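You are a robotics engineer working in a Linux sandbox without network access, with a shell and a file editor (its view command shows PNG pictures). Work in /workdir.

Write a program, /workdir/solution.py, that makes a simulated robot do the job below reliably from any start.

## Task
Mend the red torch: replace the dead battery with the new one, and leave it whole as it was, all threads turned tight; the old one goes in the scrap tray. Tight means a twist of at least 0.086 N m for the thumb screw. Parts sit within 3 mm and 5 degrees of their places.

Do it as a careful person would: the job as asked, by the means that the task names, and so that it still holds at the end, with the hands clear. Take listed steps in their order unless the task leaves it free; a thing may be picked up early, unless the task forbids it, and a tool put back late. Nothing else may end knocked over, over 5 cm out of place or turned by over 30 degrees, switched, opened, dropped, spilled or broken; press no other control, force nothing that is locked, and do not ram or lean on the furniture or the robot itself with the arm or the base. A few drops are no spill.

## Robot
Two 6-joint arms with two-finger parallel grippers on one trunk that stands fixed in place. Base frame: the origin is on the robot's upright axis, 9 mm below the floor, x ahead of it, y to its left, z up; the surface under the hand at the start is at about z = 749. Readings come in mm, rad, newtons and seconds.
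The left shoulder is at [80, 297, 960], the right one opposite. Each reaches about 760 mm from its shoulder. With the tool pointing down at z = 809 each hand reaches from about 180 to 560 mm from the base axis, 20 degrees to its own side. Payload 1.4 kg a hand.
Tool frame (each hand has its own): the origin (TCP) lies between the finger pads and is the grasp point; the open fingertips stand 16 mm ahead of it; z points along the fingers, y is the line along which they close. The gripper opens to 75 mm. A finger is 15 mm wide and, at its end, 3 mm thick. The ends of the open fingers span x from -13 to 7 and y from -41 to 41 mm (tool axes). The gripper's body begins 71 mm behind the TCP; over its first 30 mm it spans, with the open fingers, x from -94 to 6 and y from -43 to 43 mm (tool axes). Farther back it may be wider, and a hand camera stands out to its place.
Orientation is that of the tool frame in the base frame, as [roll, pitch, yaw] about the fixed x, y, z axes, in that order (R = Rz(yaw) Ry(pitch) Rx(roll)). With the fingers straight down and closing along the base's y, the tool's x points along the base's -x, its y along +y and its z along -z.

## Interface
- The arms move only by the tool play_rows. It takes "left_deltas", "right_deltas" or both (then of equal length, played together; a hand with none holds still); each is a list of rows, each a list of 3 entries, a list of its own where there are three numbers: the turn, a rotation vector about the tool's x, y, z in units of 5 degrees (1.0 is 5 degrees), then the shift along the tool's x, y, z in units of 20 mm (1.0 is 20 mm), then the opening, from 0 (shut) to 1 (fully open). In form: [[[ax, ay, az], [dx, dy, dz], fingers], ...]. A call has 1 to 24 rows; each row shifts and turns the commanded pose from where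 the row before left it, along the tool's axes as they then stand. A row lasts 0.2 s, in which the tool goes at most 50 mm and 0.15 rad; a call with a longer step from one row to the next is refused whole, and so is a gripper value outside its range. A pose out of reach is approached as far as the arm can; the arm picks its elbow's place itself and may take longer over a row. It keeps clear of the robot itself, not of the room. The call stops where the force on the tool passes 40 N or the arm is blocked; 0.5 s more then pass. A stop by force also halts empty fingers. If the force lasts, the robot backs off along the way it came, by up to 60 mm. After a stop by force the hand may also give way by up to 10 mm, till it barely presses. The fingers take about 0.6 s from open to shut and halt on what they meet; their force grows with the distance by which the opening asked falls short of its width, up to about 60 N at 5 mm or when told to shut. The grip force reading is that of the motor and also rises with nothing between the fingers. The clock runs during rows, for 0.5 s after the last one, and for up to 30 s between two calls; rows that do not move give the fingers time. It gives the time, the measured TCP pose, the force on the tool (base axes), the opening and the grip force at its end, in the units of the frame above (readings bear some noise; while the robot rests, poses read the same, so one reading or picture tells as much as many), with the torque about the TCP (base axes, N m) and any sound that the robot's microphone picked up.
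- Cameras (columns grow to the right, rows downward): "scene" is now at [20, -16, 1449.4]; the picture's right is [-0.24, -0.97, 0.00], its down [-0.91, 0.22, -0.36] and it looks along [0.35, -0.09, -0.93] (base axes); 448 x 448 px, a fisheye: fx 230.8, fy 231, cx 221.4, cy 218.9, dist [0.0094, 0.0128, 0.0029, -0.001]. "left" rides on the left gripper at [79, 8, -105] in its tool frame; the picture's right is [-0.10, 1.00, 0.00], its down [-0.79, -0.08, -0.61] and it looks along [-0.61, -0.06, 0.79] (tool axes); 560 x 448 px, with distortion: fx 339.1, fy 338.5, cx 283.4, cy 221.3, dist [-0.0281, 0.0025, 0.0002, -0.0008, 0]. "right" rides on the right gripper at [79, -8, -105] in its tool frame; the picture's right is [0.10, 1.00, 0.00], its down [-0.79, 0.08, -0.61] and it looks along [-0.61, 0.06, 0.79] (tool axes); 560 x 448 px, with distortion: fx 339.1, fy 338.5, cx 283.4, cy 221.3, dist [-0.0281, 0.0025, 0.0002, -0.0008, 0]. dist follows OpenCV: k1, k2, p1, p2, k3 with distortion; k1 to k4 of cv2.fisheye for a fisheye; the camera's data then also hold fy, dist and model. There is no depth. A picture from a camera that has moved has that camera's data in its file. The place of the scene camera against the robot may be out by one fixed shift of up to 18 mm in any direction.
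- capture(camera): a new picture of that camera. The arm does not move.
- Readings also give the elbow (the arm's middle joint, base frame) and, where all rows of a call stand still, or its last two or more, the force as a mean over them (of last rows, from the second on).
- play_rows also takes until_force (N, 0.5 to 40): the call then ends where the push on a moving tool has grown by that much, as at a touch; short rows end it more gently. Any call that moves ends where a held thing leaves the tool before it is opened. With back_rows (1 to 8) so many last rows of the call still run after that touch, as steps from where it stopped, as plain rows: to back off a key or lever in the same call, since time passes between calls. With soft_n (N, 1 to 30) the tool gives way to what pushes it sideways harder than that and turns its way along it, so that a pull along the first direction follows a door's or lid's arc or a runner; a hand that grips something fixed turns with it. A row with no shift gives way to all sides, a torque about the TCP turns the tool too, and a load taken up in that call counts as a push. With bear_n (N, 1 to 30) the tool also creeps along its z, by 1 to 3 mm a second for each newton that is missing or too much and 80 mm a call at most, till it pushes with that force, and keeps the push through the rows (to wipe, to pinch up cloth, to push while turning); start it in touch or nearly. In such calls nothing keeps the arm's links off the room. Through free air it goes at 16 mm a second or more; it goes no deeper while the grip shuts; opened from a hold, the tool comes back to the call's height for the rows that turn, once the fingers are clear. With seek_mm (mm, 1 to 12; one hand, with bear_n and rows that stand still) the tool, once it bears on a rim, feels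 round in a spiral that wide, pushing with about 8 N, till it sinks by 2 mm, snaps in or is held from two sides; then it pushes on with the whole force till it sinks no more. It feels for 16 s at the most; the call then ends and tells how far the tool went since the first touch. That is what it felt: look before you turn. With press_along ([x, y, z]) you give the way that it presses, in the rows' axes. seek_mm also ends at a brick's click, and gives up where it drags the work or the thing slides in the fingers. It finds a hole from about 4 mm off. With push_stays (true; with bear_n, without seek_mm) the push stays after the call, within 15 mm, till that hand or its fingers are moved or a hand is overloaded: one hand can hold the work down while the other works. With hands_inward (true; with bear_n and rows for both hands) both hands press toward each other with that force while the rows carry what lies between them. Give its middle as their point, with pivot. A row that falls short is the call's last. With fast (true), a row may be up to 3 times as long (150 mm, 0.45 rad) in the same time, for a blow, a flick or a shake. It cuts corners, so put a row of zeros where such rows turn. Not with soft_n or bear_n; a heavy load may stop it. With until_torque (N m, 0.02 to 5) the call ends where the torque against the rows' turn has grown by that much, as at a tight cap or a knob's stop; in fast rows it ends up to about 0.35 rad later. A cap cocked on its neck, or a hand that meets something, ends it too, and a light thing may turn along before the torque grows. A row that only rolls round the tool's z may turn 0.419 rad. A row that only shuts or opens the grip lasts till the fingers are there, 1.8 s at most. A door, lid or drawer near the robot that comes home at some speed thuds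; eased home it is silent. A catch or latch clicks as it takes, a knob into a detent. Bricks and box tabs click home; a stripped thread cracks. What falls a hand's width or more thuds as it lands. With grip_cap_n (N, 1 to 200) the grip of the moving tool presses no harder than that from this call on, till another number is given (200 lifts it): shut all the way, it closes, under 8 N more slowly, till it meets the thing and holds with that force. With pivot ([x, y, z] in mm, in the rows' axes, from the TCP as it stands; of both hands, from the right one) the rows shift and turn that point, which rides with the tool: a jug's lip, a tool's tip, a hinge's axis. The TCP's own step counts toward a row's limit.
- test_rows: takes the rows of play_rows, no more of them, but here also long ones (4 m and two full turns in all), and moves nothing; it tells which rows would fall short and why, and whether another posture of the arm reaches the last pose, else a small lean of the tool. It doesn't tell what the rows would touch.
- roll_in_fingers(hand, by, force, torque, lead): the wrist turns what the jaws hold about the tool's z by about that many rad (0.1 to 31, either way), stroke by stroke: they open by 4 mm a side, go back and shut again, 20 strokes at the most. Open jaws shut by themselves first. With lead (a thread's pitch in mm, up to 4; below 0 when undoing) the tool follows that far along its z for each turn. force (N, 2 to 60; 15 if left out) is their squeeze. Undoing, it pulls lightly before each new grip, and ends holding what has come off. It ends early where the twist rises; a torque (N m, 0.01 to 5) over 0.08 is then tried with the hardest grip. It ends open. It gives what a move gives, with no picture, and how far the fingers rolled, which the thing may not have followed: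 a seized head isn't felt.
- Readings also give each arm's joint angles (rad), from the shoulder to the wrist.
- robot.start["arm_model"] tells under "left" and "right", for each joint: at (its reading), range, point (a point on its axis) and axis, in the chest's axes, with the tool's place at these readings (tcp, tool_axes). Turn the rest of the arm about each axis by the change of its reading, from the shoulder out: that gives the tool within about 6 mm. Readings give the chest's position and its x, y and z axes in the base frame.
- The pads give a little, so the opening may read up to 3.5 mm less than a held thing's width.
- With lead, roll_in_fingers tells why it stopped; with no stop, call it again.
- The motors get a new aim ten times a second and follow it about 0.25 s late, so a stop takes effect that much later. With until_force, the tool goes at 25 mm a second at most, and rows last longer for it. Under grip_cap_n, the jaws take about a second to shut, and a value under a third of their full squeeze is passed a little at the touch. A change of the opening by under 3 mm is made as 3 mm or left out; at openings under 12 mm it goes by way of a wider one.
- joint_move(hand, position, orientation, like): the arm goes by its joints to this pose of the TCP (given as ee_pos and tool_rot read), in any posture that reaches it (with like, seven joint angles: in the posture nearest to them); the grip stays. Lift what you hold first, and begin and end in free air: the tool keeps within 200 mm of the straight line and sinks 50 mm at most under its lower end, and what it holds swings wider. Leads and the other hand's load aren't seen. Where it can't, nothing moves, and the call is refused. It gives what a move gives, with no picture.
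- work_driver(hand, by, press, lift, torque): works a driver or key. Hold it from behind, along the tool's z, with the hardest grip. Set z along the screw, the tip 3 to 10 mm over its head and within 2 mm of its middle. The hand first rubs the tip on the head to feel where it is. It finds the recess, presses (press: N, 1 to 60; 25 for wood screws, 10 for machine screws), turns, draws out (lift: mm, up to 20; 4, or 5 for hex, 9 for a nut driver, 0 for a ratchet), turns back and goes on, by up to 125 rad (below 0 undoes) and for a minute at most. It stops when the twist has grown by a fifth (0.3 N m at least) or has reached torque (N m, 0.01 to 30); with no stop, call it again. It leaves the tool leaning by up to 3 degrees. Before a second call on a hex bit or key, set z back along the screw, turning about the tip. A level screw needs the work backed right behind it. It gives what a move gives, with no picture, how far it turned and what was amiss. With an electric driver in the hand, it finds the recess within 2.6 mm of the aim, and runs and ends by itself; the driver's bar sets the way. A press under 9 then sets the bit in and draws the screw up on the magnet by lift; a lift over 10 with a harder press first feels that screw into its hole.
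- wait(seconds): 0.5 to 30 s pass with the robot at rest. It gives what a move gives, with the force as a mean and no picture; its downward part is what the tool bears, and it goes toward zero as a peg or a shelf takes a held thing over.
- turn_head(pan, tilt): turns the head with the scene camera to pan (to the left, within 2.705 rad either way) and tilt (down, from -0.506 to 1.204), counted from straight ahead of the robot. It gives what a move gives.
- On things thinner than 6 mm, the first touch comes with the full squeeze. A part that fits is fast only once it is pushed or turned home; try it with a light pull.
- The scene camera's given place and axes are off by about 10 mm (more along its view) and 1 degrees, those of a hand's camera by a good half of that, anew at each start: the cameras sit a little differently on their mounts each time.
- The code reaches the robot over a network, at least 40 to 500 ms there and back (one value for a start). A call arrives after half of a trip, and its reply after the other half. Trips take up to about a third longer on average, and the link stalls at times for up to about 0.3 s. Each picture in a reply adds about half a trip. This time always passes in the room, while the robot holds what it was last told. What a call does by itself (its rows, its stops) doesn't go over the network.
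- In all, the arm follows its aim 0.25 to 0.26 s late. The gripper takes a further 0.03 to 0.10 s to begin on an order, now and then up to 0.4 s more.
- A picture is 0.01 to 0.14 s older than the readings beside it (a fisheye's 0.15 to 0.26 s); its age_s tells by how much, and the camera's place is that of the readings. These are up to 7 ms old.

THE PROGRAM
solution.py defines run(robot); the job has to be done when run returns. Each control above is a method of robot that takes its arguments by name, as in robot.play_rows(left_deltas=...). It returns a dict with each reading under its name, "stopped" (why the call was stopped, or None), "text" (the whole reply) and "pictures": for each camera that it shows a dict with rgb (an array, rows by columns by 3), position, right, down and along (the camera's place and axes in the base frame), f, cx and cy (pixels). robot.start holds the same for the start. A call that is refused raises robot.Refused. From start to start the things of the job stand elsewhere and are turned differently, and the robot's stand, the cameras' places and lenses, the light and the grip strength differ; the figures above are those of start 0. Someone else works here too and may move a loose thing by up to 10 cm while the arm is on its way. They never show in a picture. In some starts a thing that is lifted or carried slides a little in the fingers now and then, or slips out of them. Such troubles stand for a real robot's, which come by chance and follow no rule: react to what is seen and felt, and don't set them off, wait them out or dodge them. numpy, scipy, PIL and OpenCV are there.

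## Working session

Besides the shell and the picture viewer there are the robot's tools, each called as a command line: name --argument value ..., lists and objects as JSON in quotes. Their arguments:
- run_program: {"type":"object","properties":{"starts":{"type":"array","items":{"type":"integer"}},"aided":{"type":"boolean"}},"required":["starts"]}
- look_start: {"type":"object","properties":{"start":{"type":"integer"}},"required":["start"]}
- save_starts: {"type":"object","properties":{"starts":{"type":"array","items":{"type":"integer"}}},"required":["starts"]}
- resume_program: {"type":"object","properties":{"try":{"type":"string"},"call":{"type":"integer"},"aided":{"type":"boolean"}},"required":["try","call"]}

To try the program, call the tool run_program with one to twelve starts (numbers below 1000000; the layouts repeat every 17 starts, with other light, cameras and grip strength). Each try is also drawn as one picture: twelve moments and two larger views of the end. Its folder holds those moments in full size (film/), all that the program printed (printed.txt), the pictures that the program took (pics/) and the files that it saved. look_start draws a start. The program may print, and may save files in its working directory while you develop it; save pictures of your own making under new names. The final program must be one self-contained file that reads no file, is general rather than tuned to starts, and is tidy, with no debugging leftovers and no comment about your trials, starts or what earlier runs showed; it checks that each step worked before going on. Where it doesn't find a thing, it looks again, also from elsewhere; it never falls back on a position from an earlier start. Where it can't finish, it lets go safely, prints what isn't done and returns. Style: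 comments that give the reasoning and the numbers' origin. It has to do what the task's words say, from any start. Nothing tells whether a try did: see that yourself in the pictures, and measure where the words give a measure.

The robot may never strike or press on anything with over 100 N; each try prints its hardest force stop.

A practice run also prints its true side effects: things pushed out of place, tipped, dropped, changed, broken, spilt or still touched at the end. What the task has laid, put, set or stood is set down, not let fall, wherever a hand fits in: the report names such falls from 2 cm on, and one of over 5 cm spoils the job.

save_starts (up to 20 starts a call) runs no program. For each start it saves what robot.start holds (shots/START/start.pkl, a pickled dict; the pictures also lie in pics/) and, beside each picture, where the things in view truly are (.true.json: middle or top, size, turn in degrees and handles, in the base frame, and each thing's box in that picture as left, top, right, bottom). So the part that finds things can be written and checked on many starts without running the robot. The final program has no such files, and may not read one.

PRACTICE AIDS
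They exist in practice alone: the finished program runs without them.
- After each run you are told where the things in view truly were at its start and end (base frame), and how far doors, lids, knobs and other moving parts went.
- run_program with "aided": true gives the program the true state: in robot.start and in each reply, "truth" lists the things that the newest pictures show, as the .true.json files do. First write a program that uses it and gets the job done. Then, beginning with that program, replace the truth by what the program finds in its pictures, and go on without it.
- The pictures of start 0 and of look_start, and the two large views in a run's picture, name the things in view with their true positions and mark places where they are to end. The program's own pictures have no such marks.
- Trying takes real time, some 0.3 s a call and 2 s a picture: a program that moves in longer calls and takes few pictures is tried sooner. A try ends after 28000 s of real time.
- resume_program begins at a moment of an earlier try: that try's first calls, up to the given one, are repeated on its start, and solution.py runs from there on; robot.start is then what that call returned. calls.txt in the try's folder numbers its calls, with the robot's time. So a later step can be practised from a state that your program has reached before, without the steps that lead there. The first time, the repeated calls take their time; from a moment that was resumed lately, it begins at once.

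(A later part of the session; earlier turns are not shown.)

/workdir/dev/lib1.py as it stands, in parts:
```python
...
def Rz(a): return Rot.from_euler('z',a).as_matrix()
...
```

View /workdir/dev/m.png

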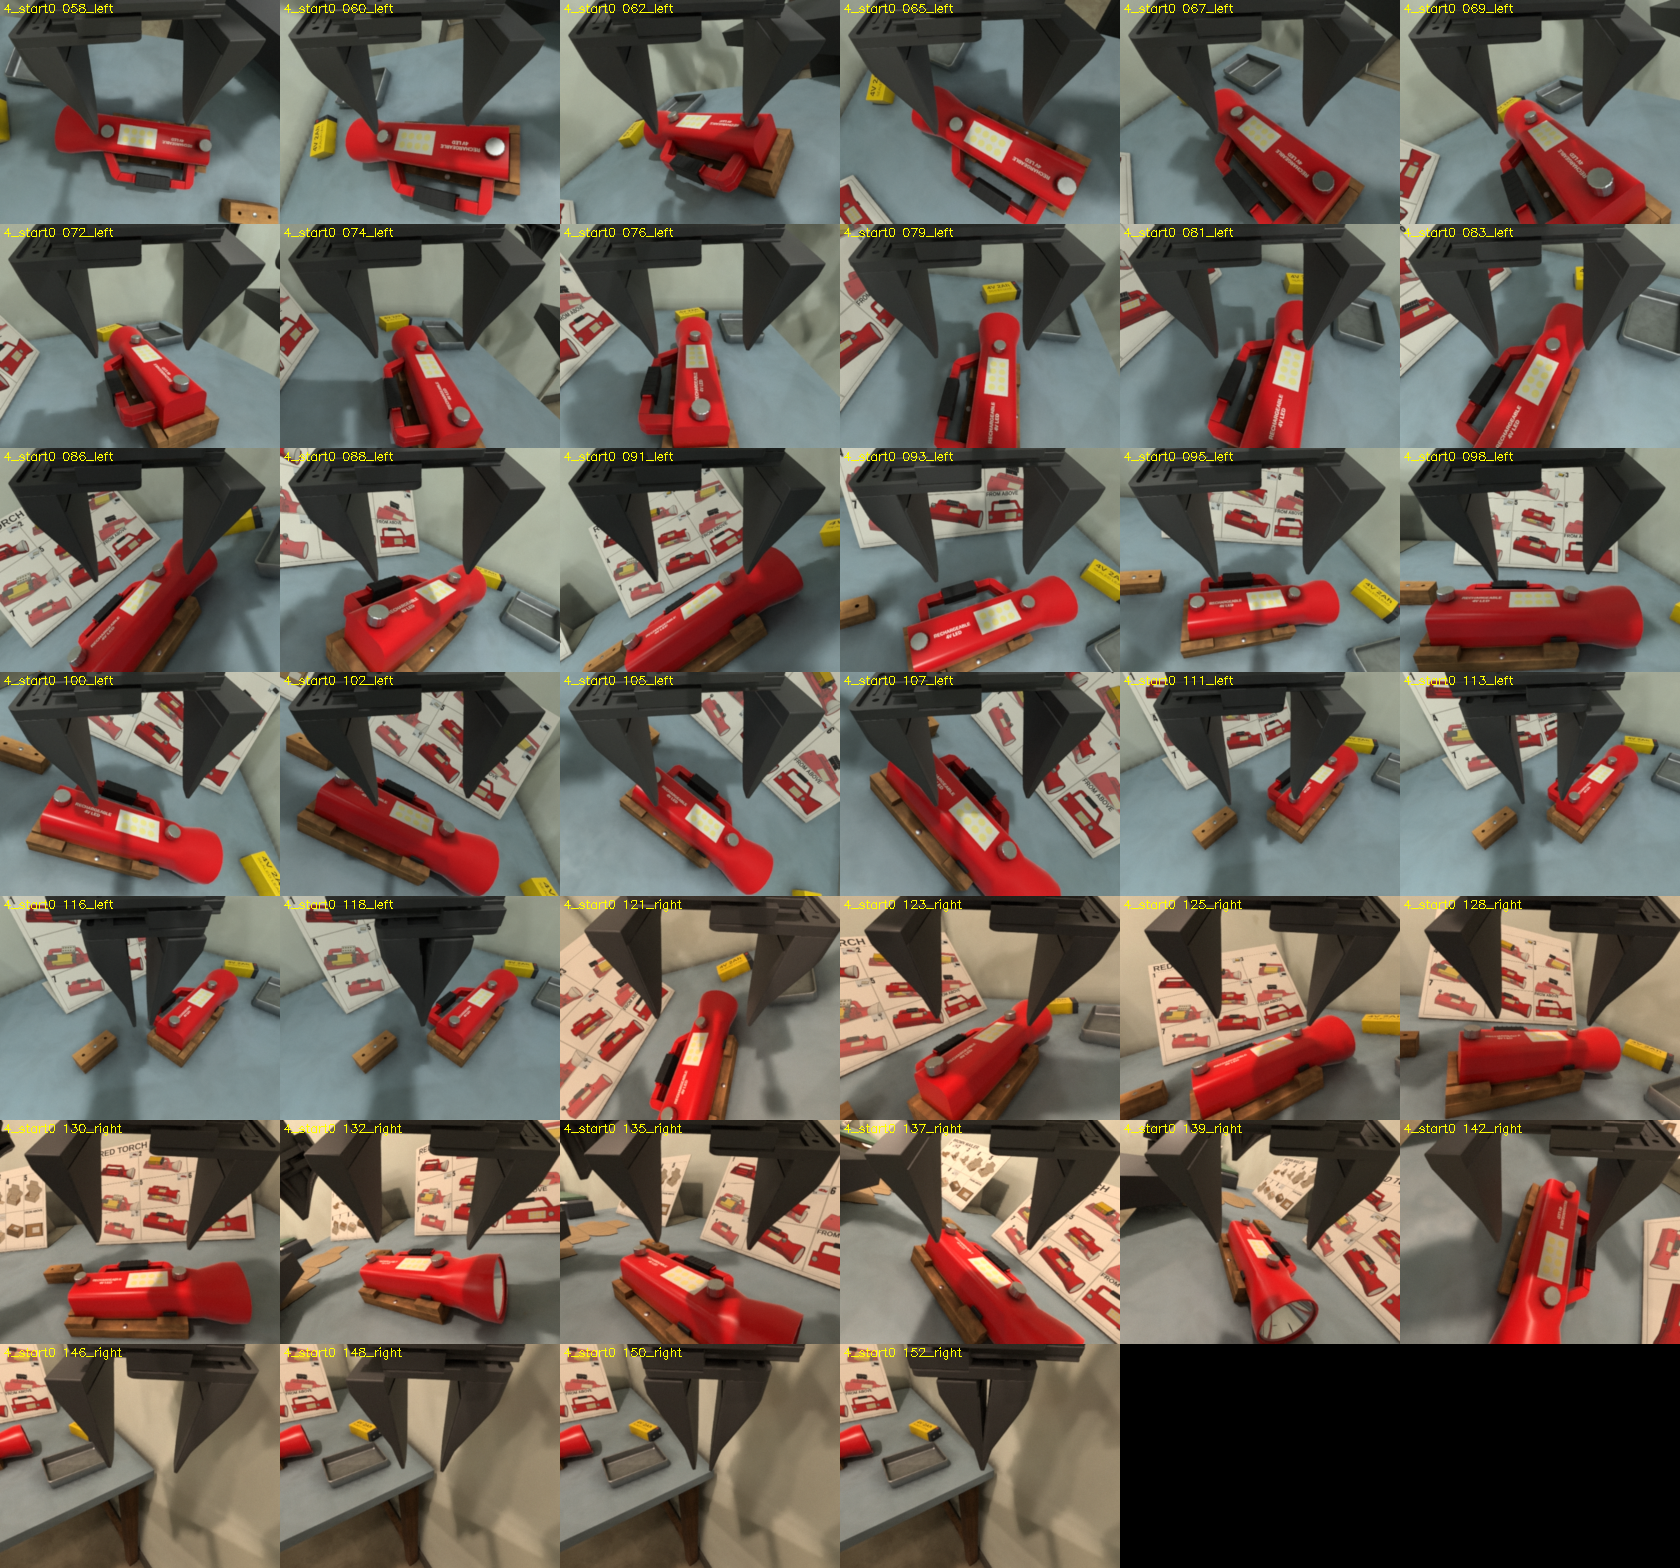

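```bash
cd /workdir && cat > dev/ov0.py <<'E'
import pickle,sys,numpy as np,cv2
sys.path.insert(0,'dev')
from lib1 import *
L=pickle.load(open('runs/004_start0/log.pkl','rb'))
V=[(i,k['camera'],o['pictures'][k['camera']],o['truth']) for i,(n,k,o) in enumerate(L) if n=='capture']
print(V[10][3])
T=Rz(np.radians(-51));c=np.array([442,164,0])
ims=[]
for j in (1,4,9,15,19,26):
    i,h,p,tr=V[j]
    Rc=np.array([p['right'],p['down'],p['along']])
    # rectified top view at z=820
    xs,ys=np.meshgrid(np.arange(-130,130,1/3),np.arange(75,-75,-1/3))
    P=np.stack([xs,ys,xs*0+819],-1)@T.T+c
    C=(P-p['position'])@Rc.T
    x=C[...,:2]/C[...,2:];r2=(x**2).sum(-1,keepdims=True);x=x*(1+p['dist'][0]*r2+p['dist'][1]*r2*r2)
    im=cv2.remap(p['rgb'],(x[...,0]*p['f']+p['cx']).astype('f4'),(x[...,1]*p['fy']+p['cy']).astype('f4'),cv2.INTER_CUBIC)[...,::-1].copy()
    for gx in range(-120,130,20):
        for gy in range(-60,70,20): cv2.circle(im,((gx+130)*3,(75-gy)*3),1 if gx or gy else 3,(0,255,0),-1)
    ims.append(im)
cv2.imwrite('dev/m.png',np.vstack([np.hstack(ims[i:i+2]) for i in (0,2,4)]))
E
python3 dev/ov0.py
```

```text
[{'name': 'new battery', 'centre': [600.0, -52.0, 764.0], 'size': [94.0, 44.0, 30.0], 'yaw': -117.0, 'tilt': 0, 'foot_top_z': [749.0, 779.0]}, {'name': 'case cover', 'centre': [442.0, 164.0, 809.0], 'size': [228.0, 107.0, 39.0], 'yaw': -51.0, 'tilt': 0, 'foot_top_z': [789.0, 828.0]}, {'name': 'grip clip', 'centre': [456.0, 222.0, 793.0], 'size': [52.0, 18.0, 22.0], 'yaw': -51.0, 'tilt': 0, 'foot_top_z': [782.0, 804.0]}, {'name': 'thumb screw', 'centre': [366.0, 234.0, 808.0], 'size': [18.0, 18.0, 45.0], 'yaw': -51.0, 'tilt': 0, 'foot_top_z': [785.0, 830.0]}, {'name': 'thumb screw', 'centre': [456.0, 124.0, 808.0], 'size': [18.0, 18.0, 45.0], 'yaw': -51.0, 'tilt':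 0, 'foot_top_z': [785.0, 830.0]}, {'name': 'scrap tray', 'top': [459.0, -76.0, 753.0], 'size': [125.0, 80.0], 'yaw': -51.0}, {'name': 'torch body', 'centre': [442.0, 164.0, 786.0], 'size': [228.0, 107.0, 72.0], 'yaw': -51.0, 'tilt': 0, 'foot_top_z': [750.0, 822.0]}, {'name': 'leaflet', 'centre': [694.0, 335.0, 882.0], 'size': [420.0, 193.0, 265.0], 'yaw': -57.0, 'tilt': 0, 'foot_top_z': [749.0, 1015.0]}, {'name': 'scrap tray', 'centre': [459.0, -76.0, 762.0], 'size': [135.0, 90.0, 25.0], 'yaw': -51.0, 'tilt': 0, 'foot_top_z': [749.0, 774.0]}]
```

View /workdir/dev/m.png

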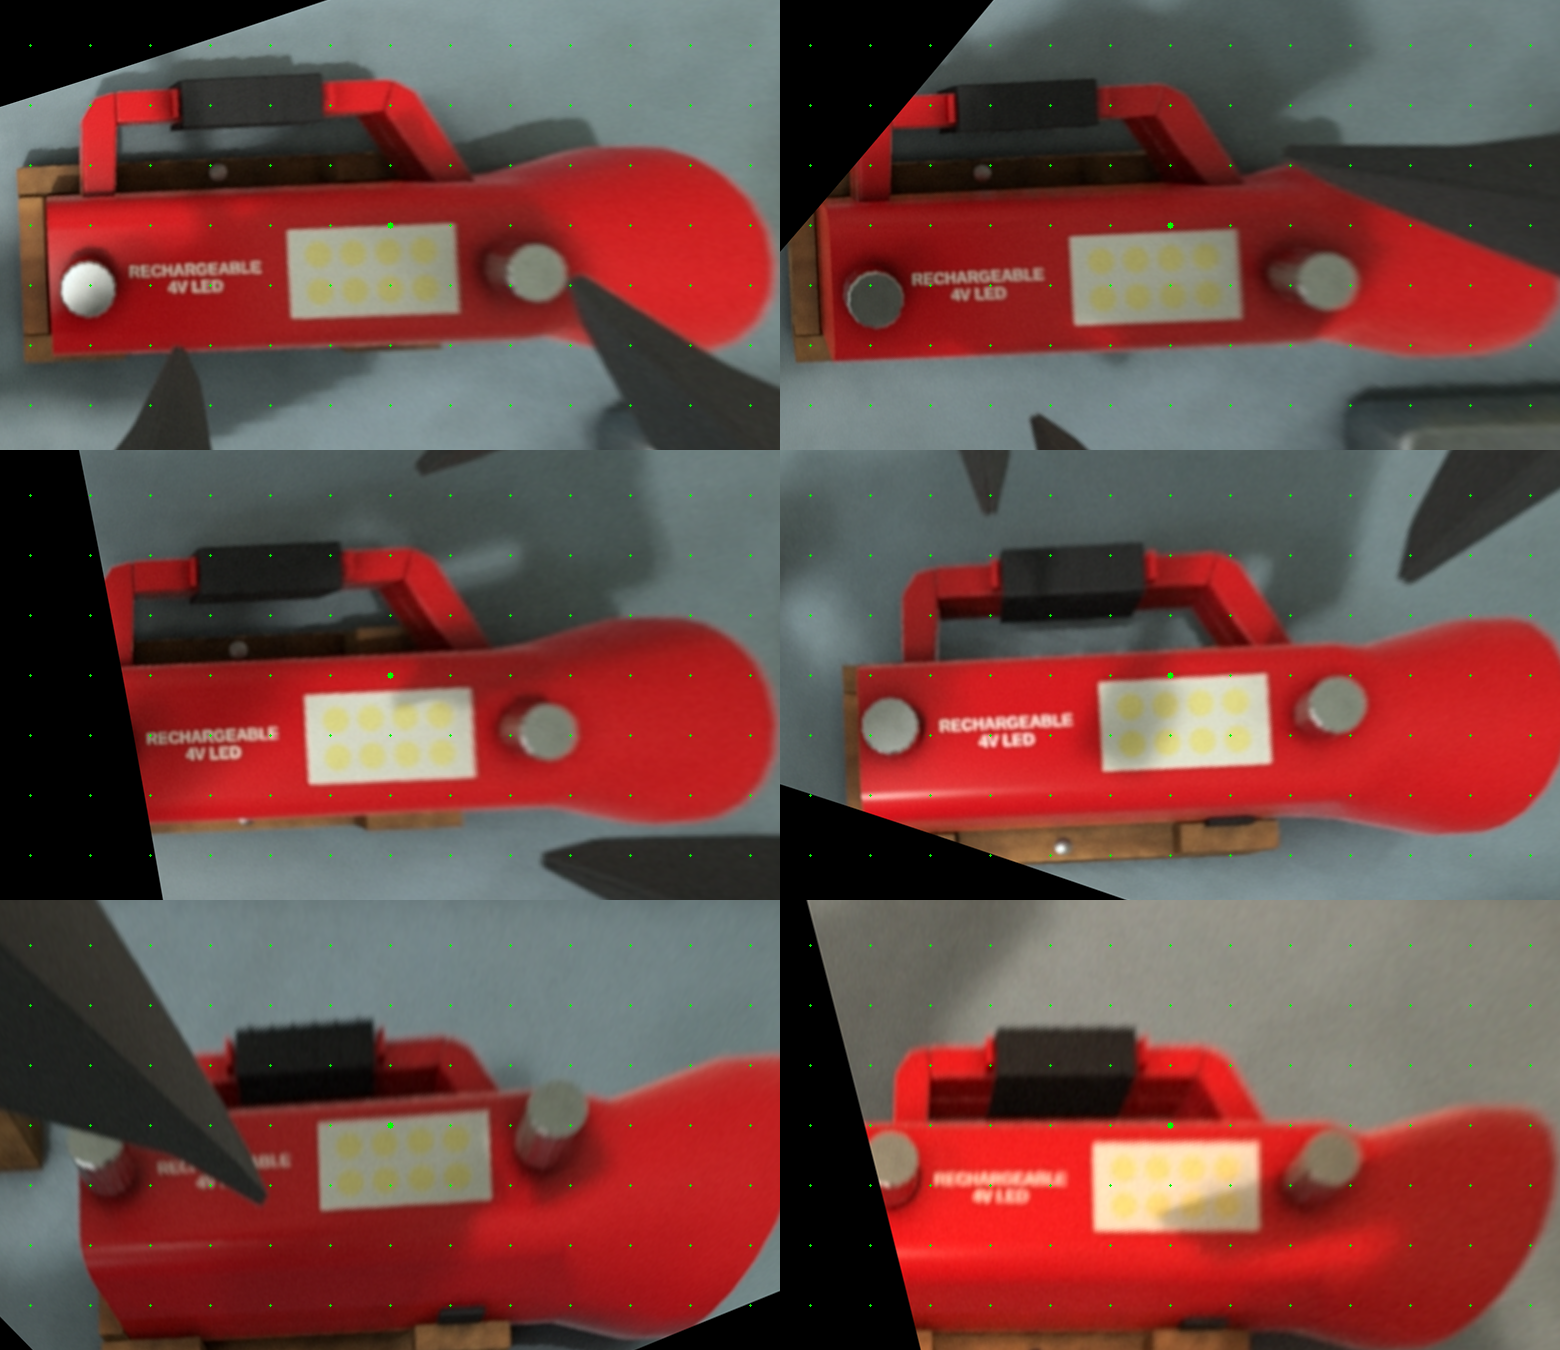

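```bash
cd /workdir && cat > dev/grid.py <<'E'
import sys,cv2,numpy as np,argparse
def grid(im,crop,s,g=1,step=20):
    x0,y0,x1,y1=crop
    im=im[y0:y1,x0:x1]
    im=(255*(im/255.)**g).astype(np.uint8)
    im=cv2.resize(im,None,fx=s,fy=s,interpolation=cv2.INTER_CUBIC)
    for x in range(-(-x0//step)*step,x1,step):
        cv2.putText(im,str(x),(int((x-x0+.5)*s)-10,10),0,0.35,(0,255,255),1)
        for y in range(-(-y0//step)*step,y1,step): cv2.circle(im,(int((x-x0+.5)*s),int((y-y0+.5)*s)),1,(0,255,0),-1)
    for y in range(-(-y0//step)*step,y1,step): cv2.putText(im,str(y),(0,int((y-y0+.5)*s)+4),0,0.35,(0,255,255),1)
    return im
if __name__=='__main__':
    a=argparse.ArgumentParser(); a.add_argument('files',nargs='+'); a.add_argument('-s',type=float,default=3); a.add_argument('-o',default='dev/m.png'); a.add_argument('--crop',type=int,nargs=4,default=[0,0,560,448]); a.add_argument('-g',type=float,default=1); a.add_argument('-H',action='store_true')
    a=a.parse_args()
    cv2.imwrite(a.o,(np.hstack if a.H else np.vstack)([grid(cv2.imread(f),a.crop,a.s,a.g) for f in a.files]))
E
P=runs/004_start0/pics; python3 dev/grid.py --crop 0 160 560 448 -s 2.5 -g 0.6 runs/003_start0/pics/003_left.png $P/148_right.png
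```

```text
(no output)
```

View /workdir/dev/m.png

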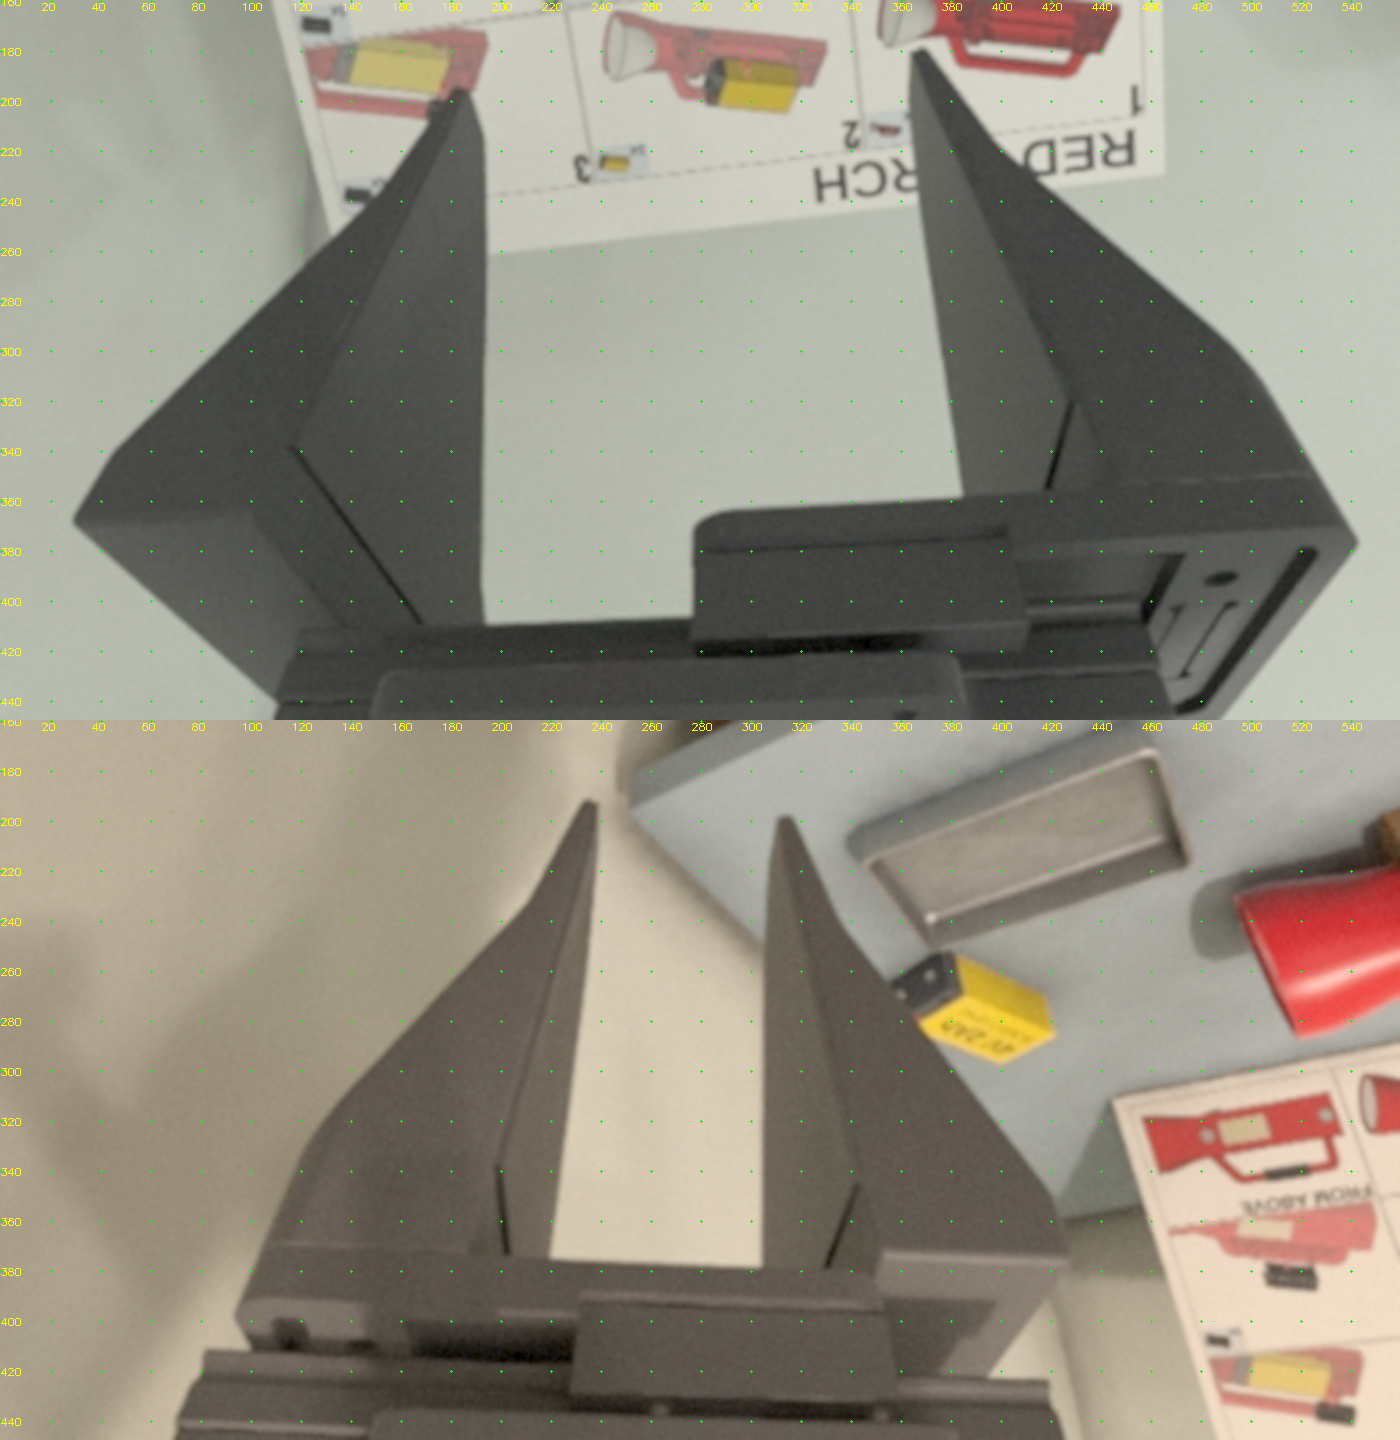

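```bash
cd /workdir && cat > dev/f0.py <<'E'
import pickle,numpy as np,cv2
np.set_printoptions(precision=1,suppress=True)
def ray(u,v,s=1):
    x=cv2.undistortPoints(np.array([[[u,v]]],float),np.array([[339.1,0,283.4],[0,338.5,221.3],[0,0,1]]),np.array([-0.0281,0.0025,0.0002,-0.0008,0]))[0,0]
    r=np.array([-0.097*s,0.995,0]);a=np.array([-0.609,-0.06*s,0.791]);d=np.cross(a,r)
    return x[0]*r+x[1]*d+a
c=np.array([79.3,7.0,-103.7])
for y,pts in ((-37.5,[(184,195),(189,198),(193,215),(194,260),(193,340),(192,390),(194,408),(117,338),(168,408),(100,364),(138,408),(160,252)]),(37.5,[(365,180),(363,200),(368,250),(385,358),(428,322),(418,354),(395,250),(444,352)])):
    for u,v in pts:
        d=ray(u,v);print(y,u,v,c+d*(y-c[1])/d[1])
c=np.array([79.6,-7.6,-104.9])
for y,pts in ((-15,[(238,192),(238,215),(232,280),(220,372),(199,338),(203,372)]),(15,[(311,198),(307,225),(305,300),(304,375),(342,345),(330,378),(353,372)])):
    for u,v in pts:
        d=ray(u,v,-1);print(y,u,v,c+d*(y-c[1])/d[1])
out=[]
for h in ('left','right'):
    acc=np.zeros((448,560))
    for s in range(17):
        im=pickle.load(open(f'shots/{s}/start.pkl','rb'))['pictures'][h]['rgb']
        acc+=cv2.Canny(cv2.GaussianBlur(im,(0,0),1),40,80)
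    out.append(np.clip(acc/3,0,255))
cv2.imwrite('dev/m.png',np.hstack(out))
E
python3 dev/f0.py
```

```text
-37.5 184 195 [ 12.6 -37.5   4.1]
-37.5 189 198 [  8.6 -37.5   7.9]
-37.5 193 215 [  1.3 -37.5   6.4]
-37.5 194 260 [-11.1 -37.5  -6.9]
-37.5 193 340 [-29.  -37.5 -31.2]
-37.5 192 390 [-38.7 -37.5 -45.3]
-37.5 194 408 [-44.5 -37.5 -49.1]
-37.5 117 338 [ 15.2 -37.5 -59.3]
-37.5 168 408 [-22.2 -37.5 -58.7]
-37.5 100 364 [ 17.  -37.5 -66.7]
-37.5 138 408 [ -4.5 -37.5 -66.3]
-37.5 160 252 [ 12.6 -37.5 -27.6]
37.5 365 180 [-7.  37.5 35.7]
37.5 363 200 [-19.9  37.5  37.7]
37.5 368 250 [-37.8  37.5  19.9]
37.5 385 358 [-60.4  37.5 -24.7]
37.5 428 322 [  0.9  37.5 -50. ]
37.5 418 354 [-15.5  37.5 -49.4]
37.5 395 250 [ -3.   37.5 -17.8]
37.5 444 352 [  3.4  37.5 -60.2]
-15 238 192 [ 28.3 -15.  -26.7]
-15 238 215 [ 19.4 -15.  -25.4]
-15 232 280 [  7.1 -15.  -39.6]
-15 220 372 [  1.3 -15.  -63.6]
-15 199 338 [ 38.2 -15.  -78.5]
-15 203 372 [ 28.6 -15.  -78.1]
15 311 198 [-11.4  15.   33.8]
15 307 225 [-26.5  15.   31.3]
15 305 300 [-46.   15.   -1.2]
15 304 375 [-59.8  15.  -30.8]
15 342 345 [  3.3  15.  -55.9]
15 330 378 [-13.5  15.  -55.9]
15 353 372 [  8.7  15.  -66. ][ WARN:0@0.122] global loadsave.cpp:1063 imwrite_ Unsupported depth image for selected encoder is fallbacked to CV_8U.
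```

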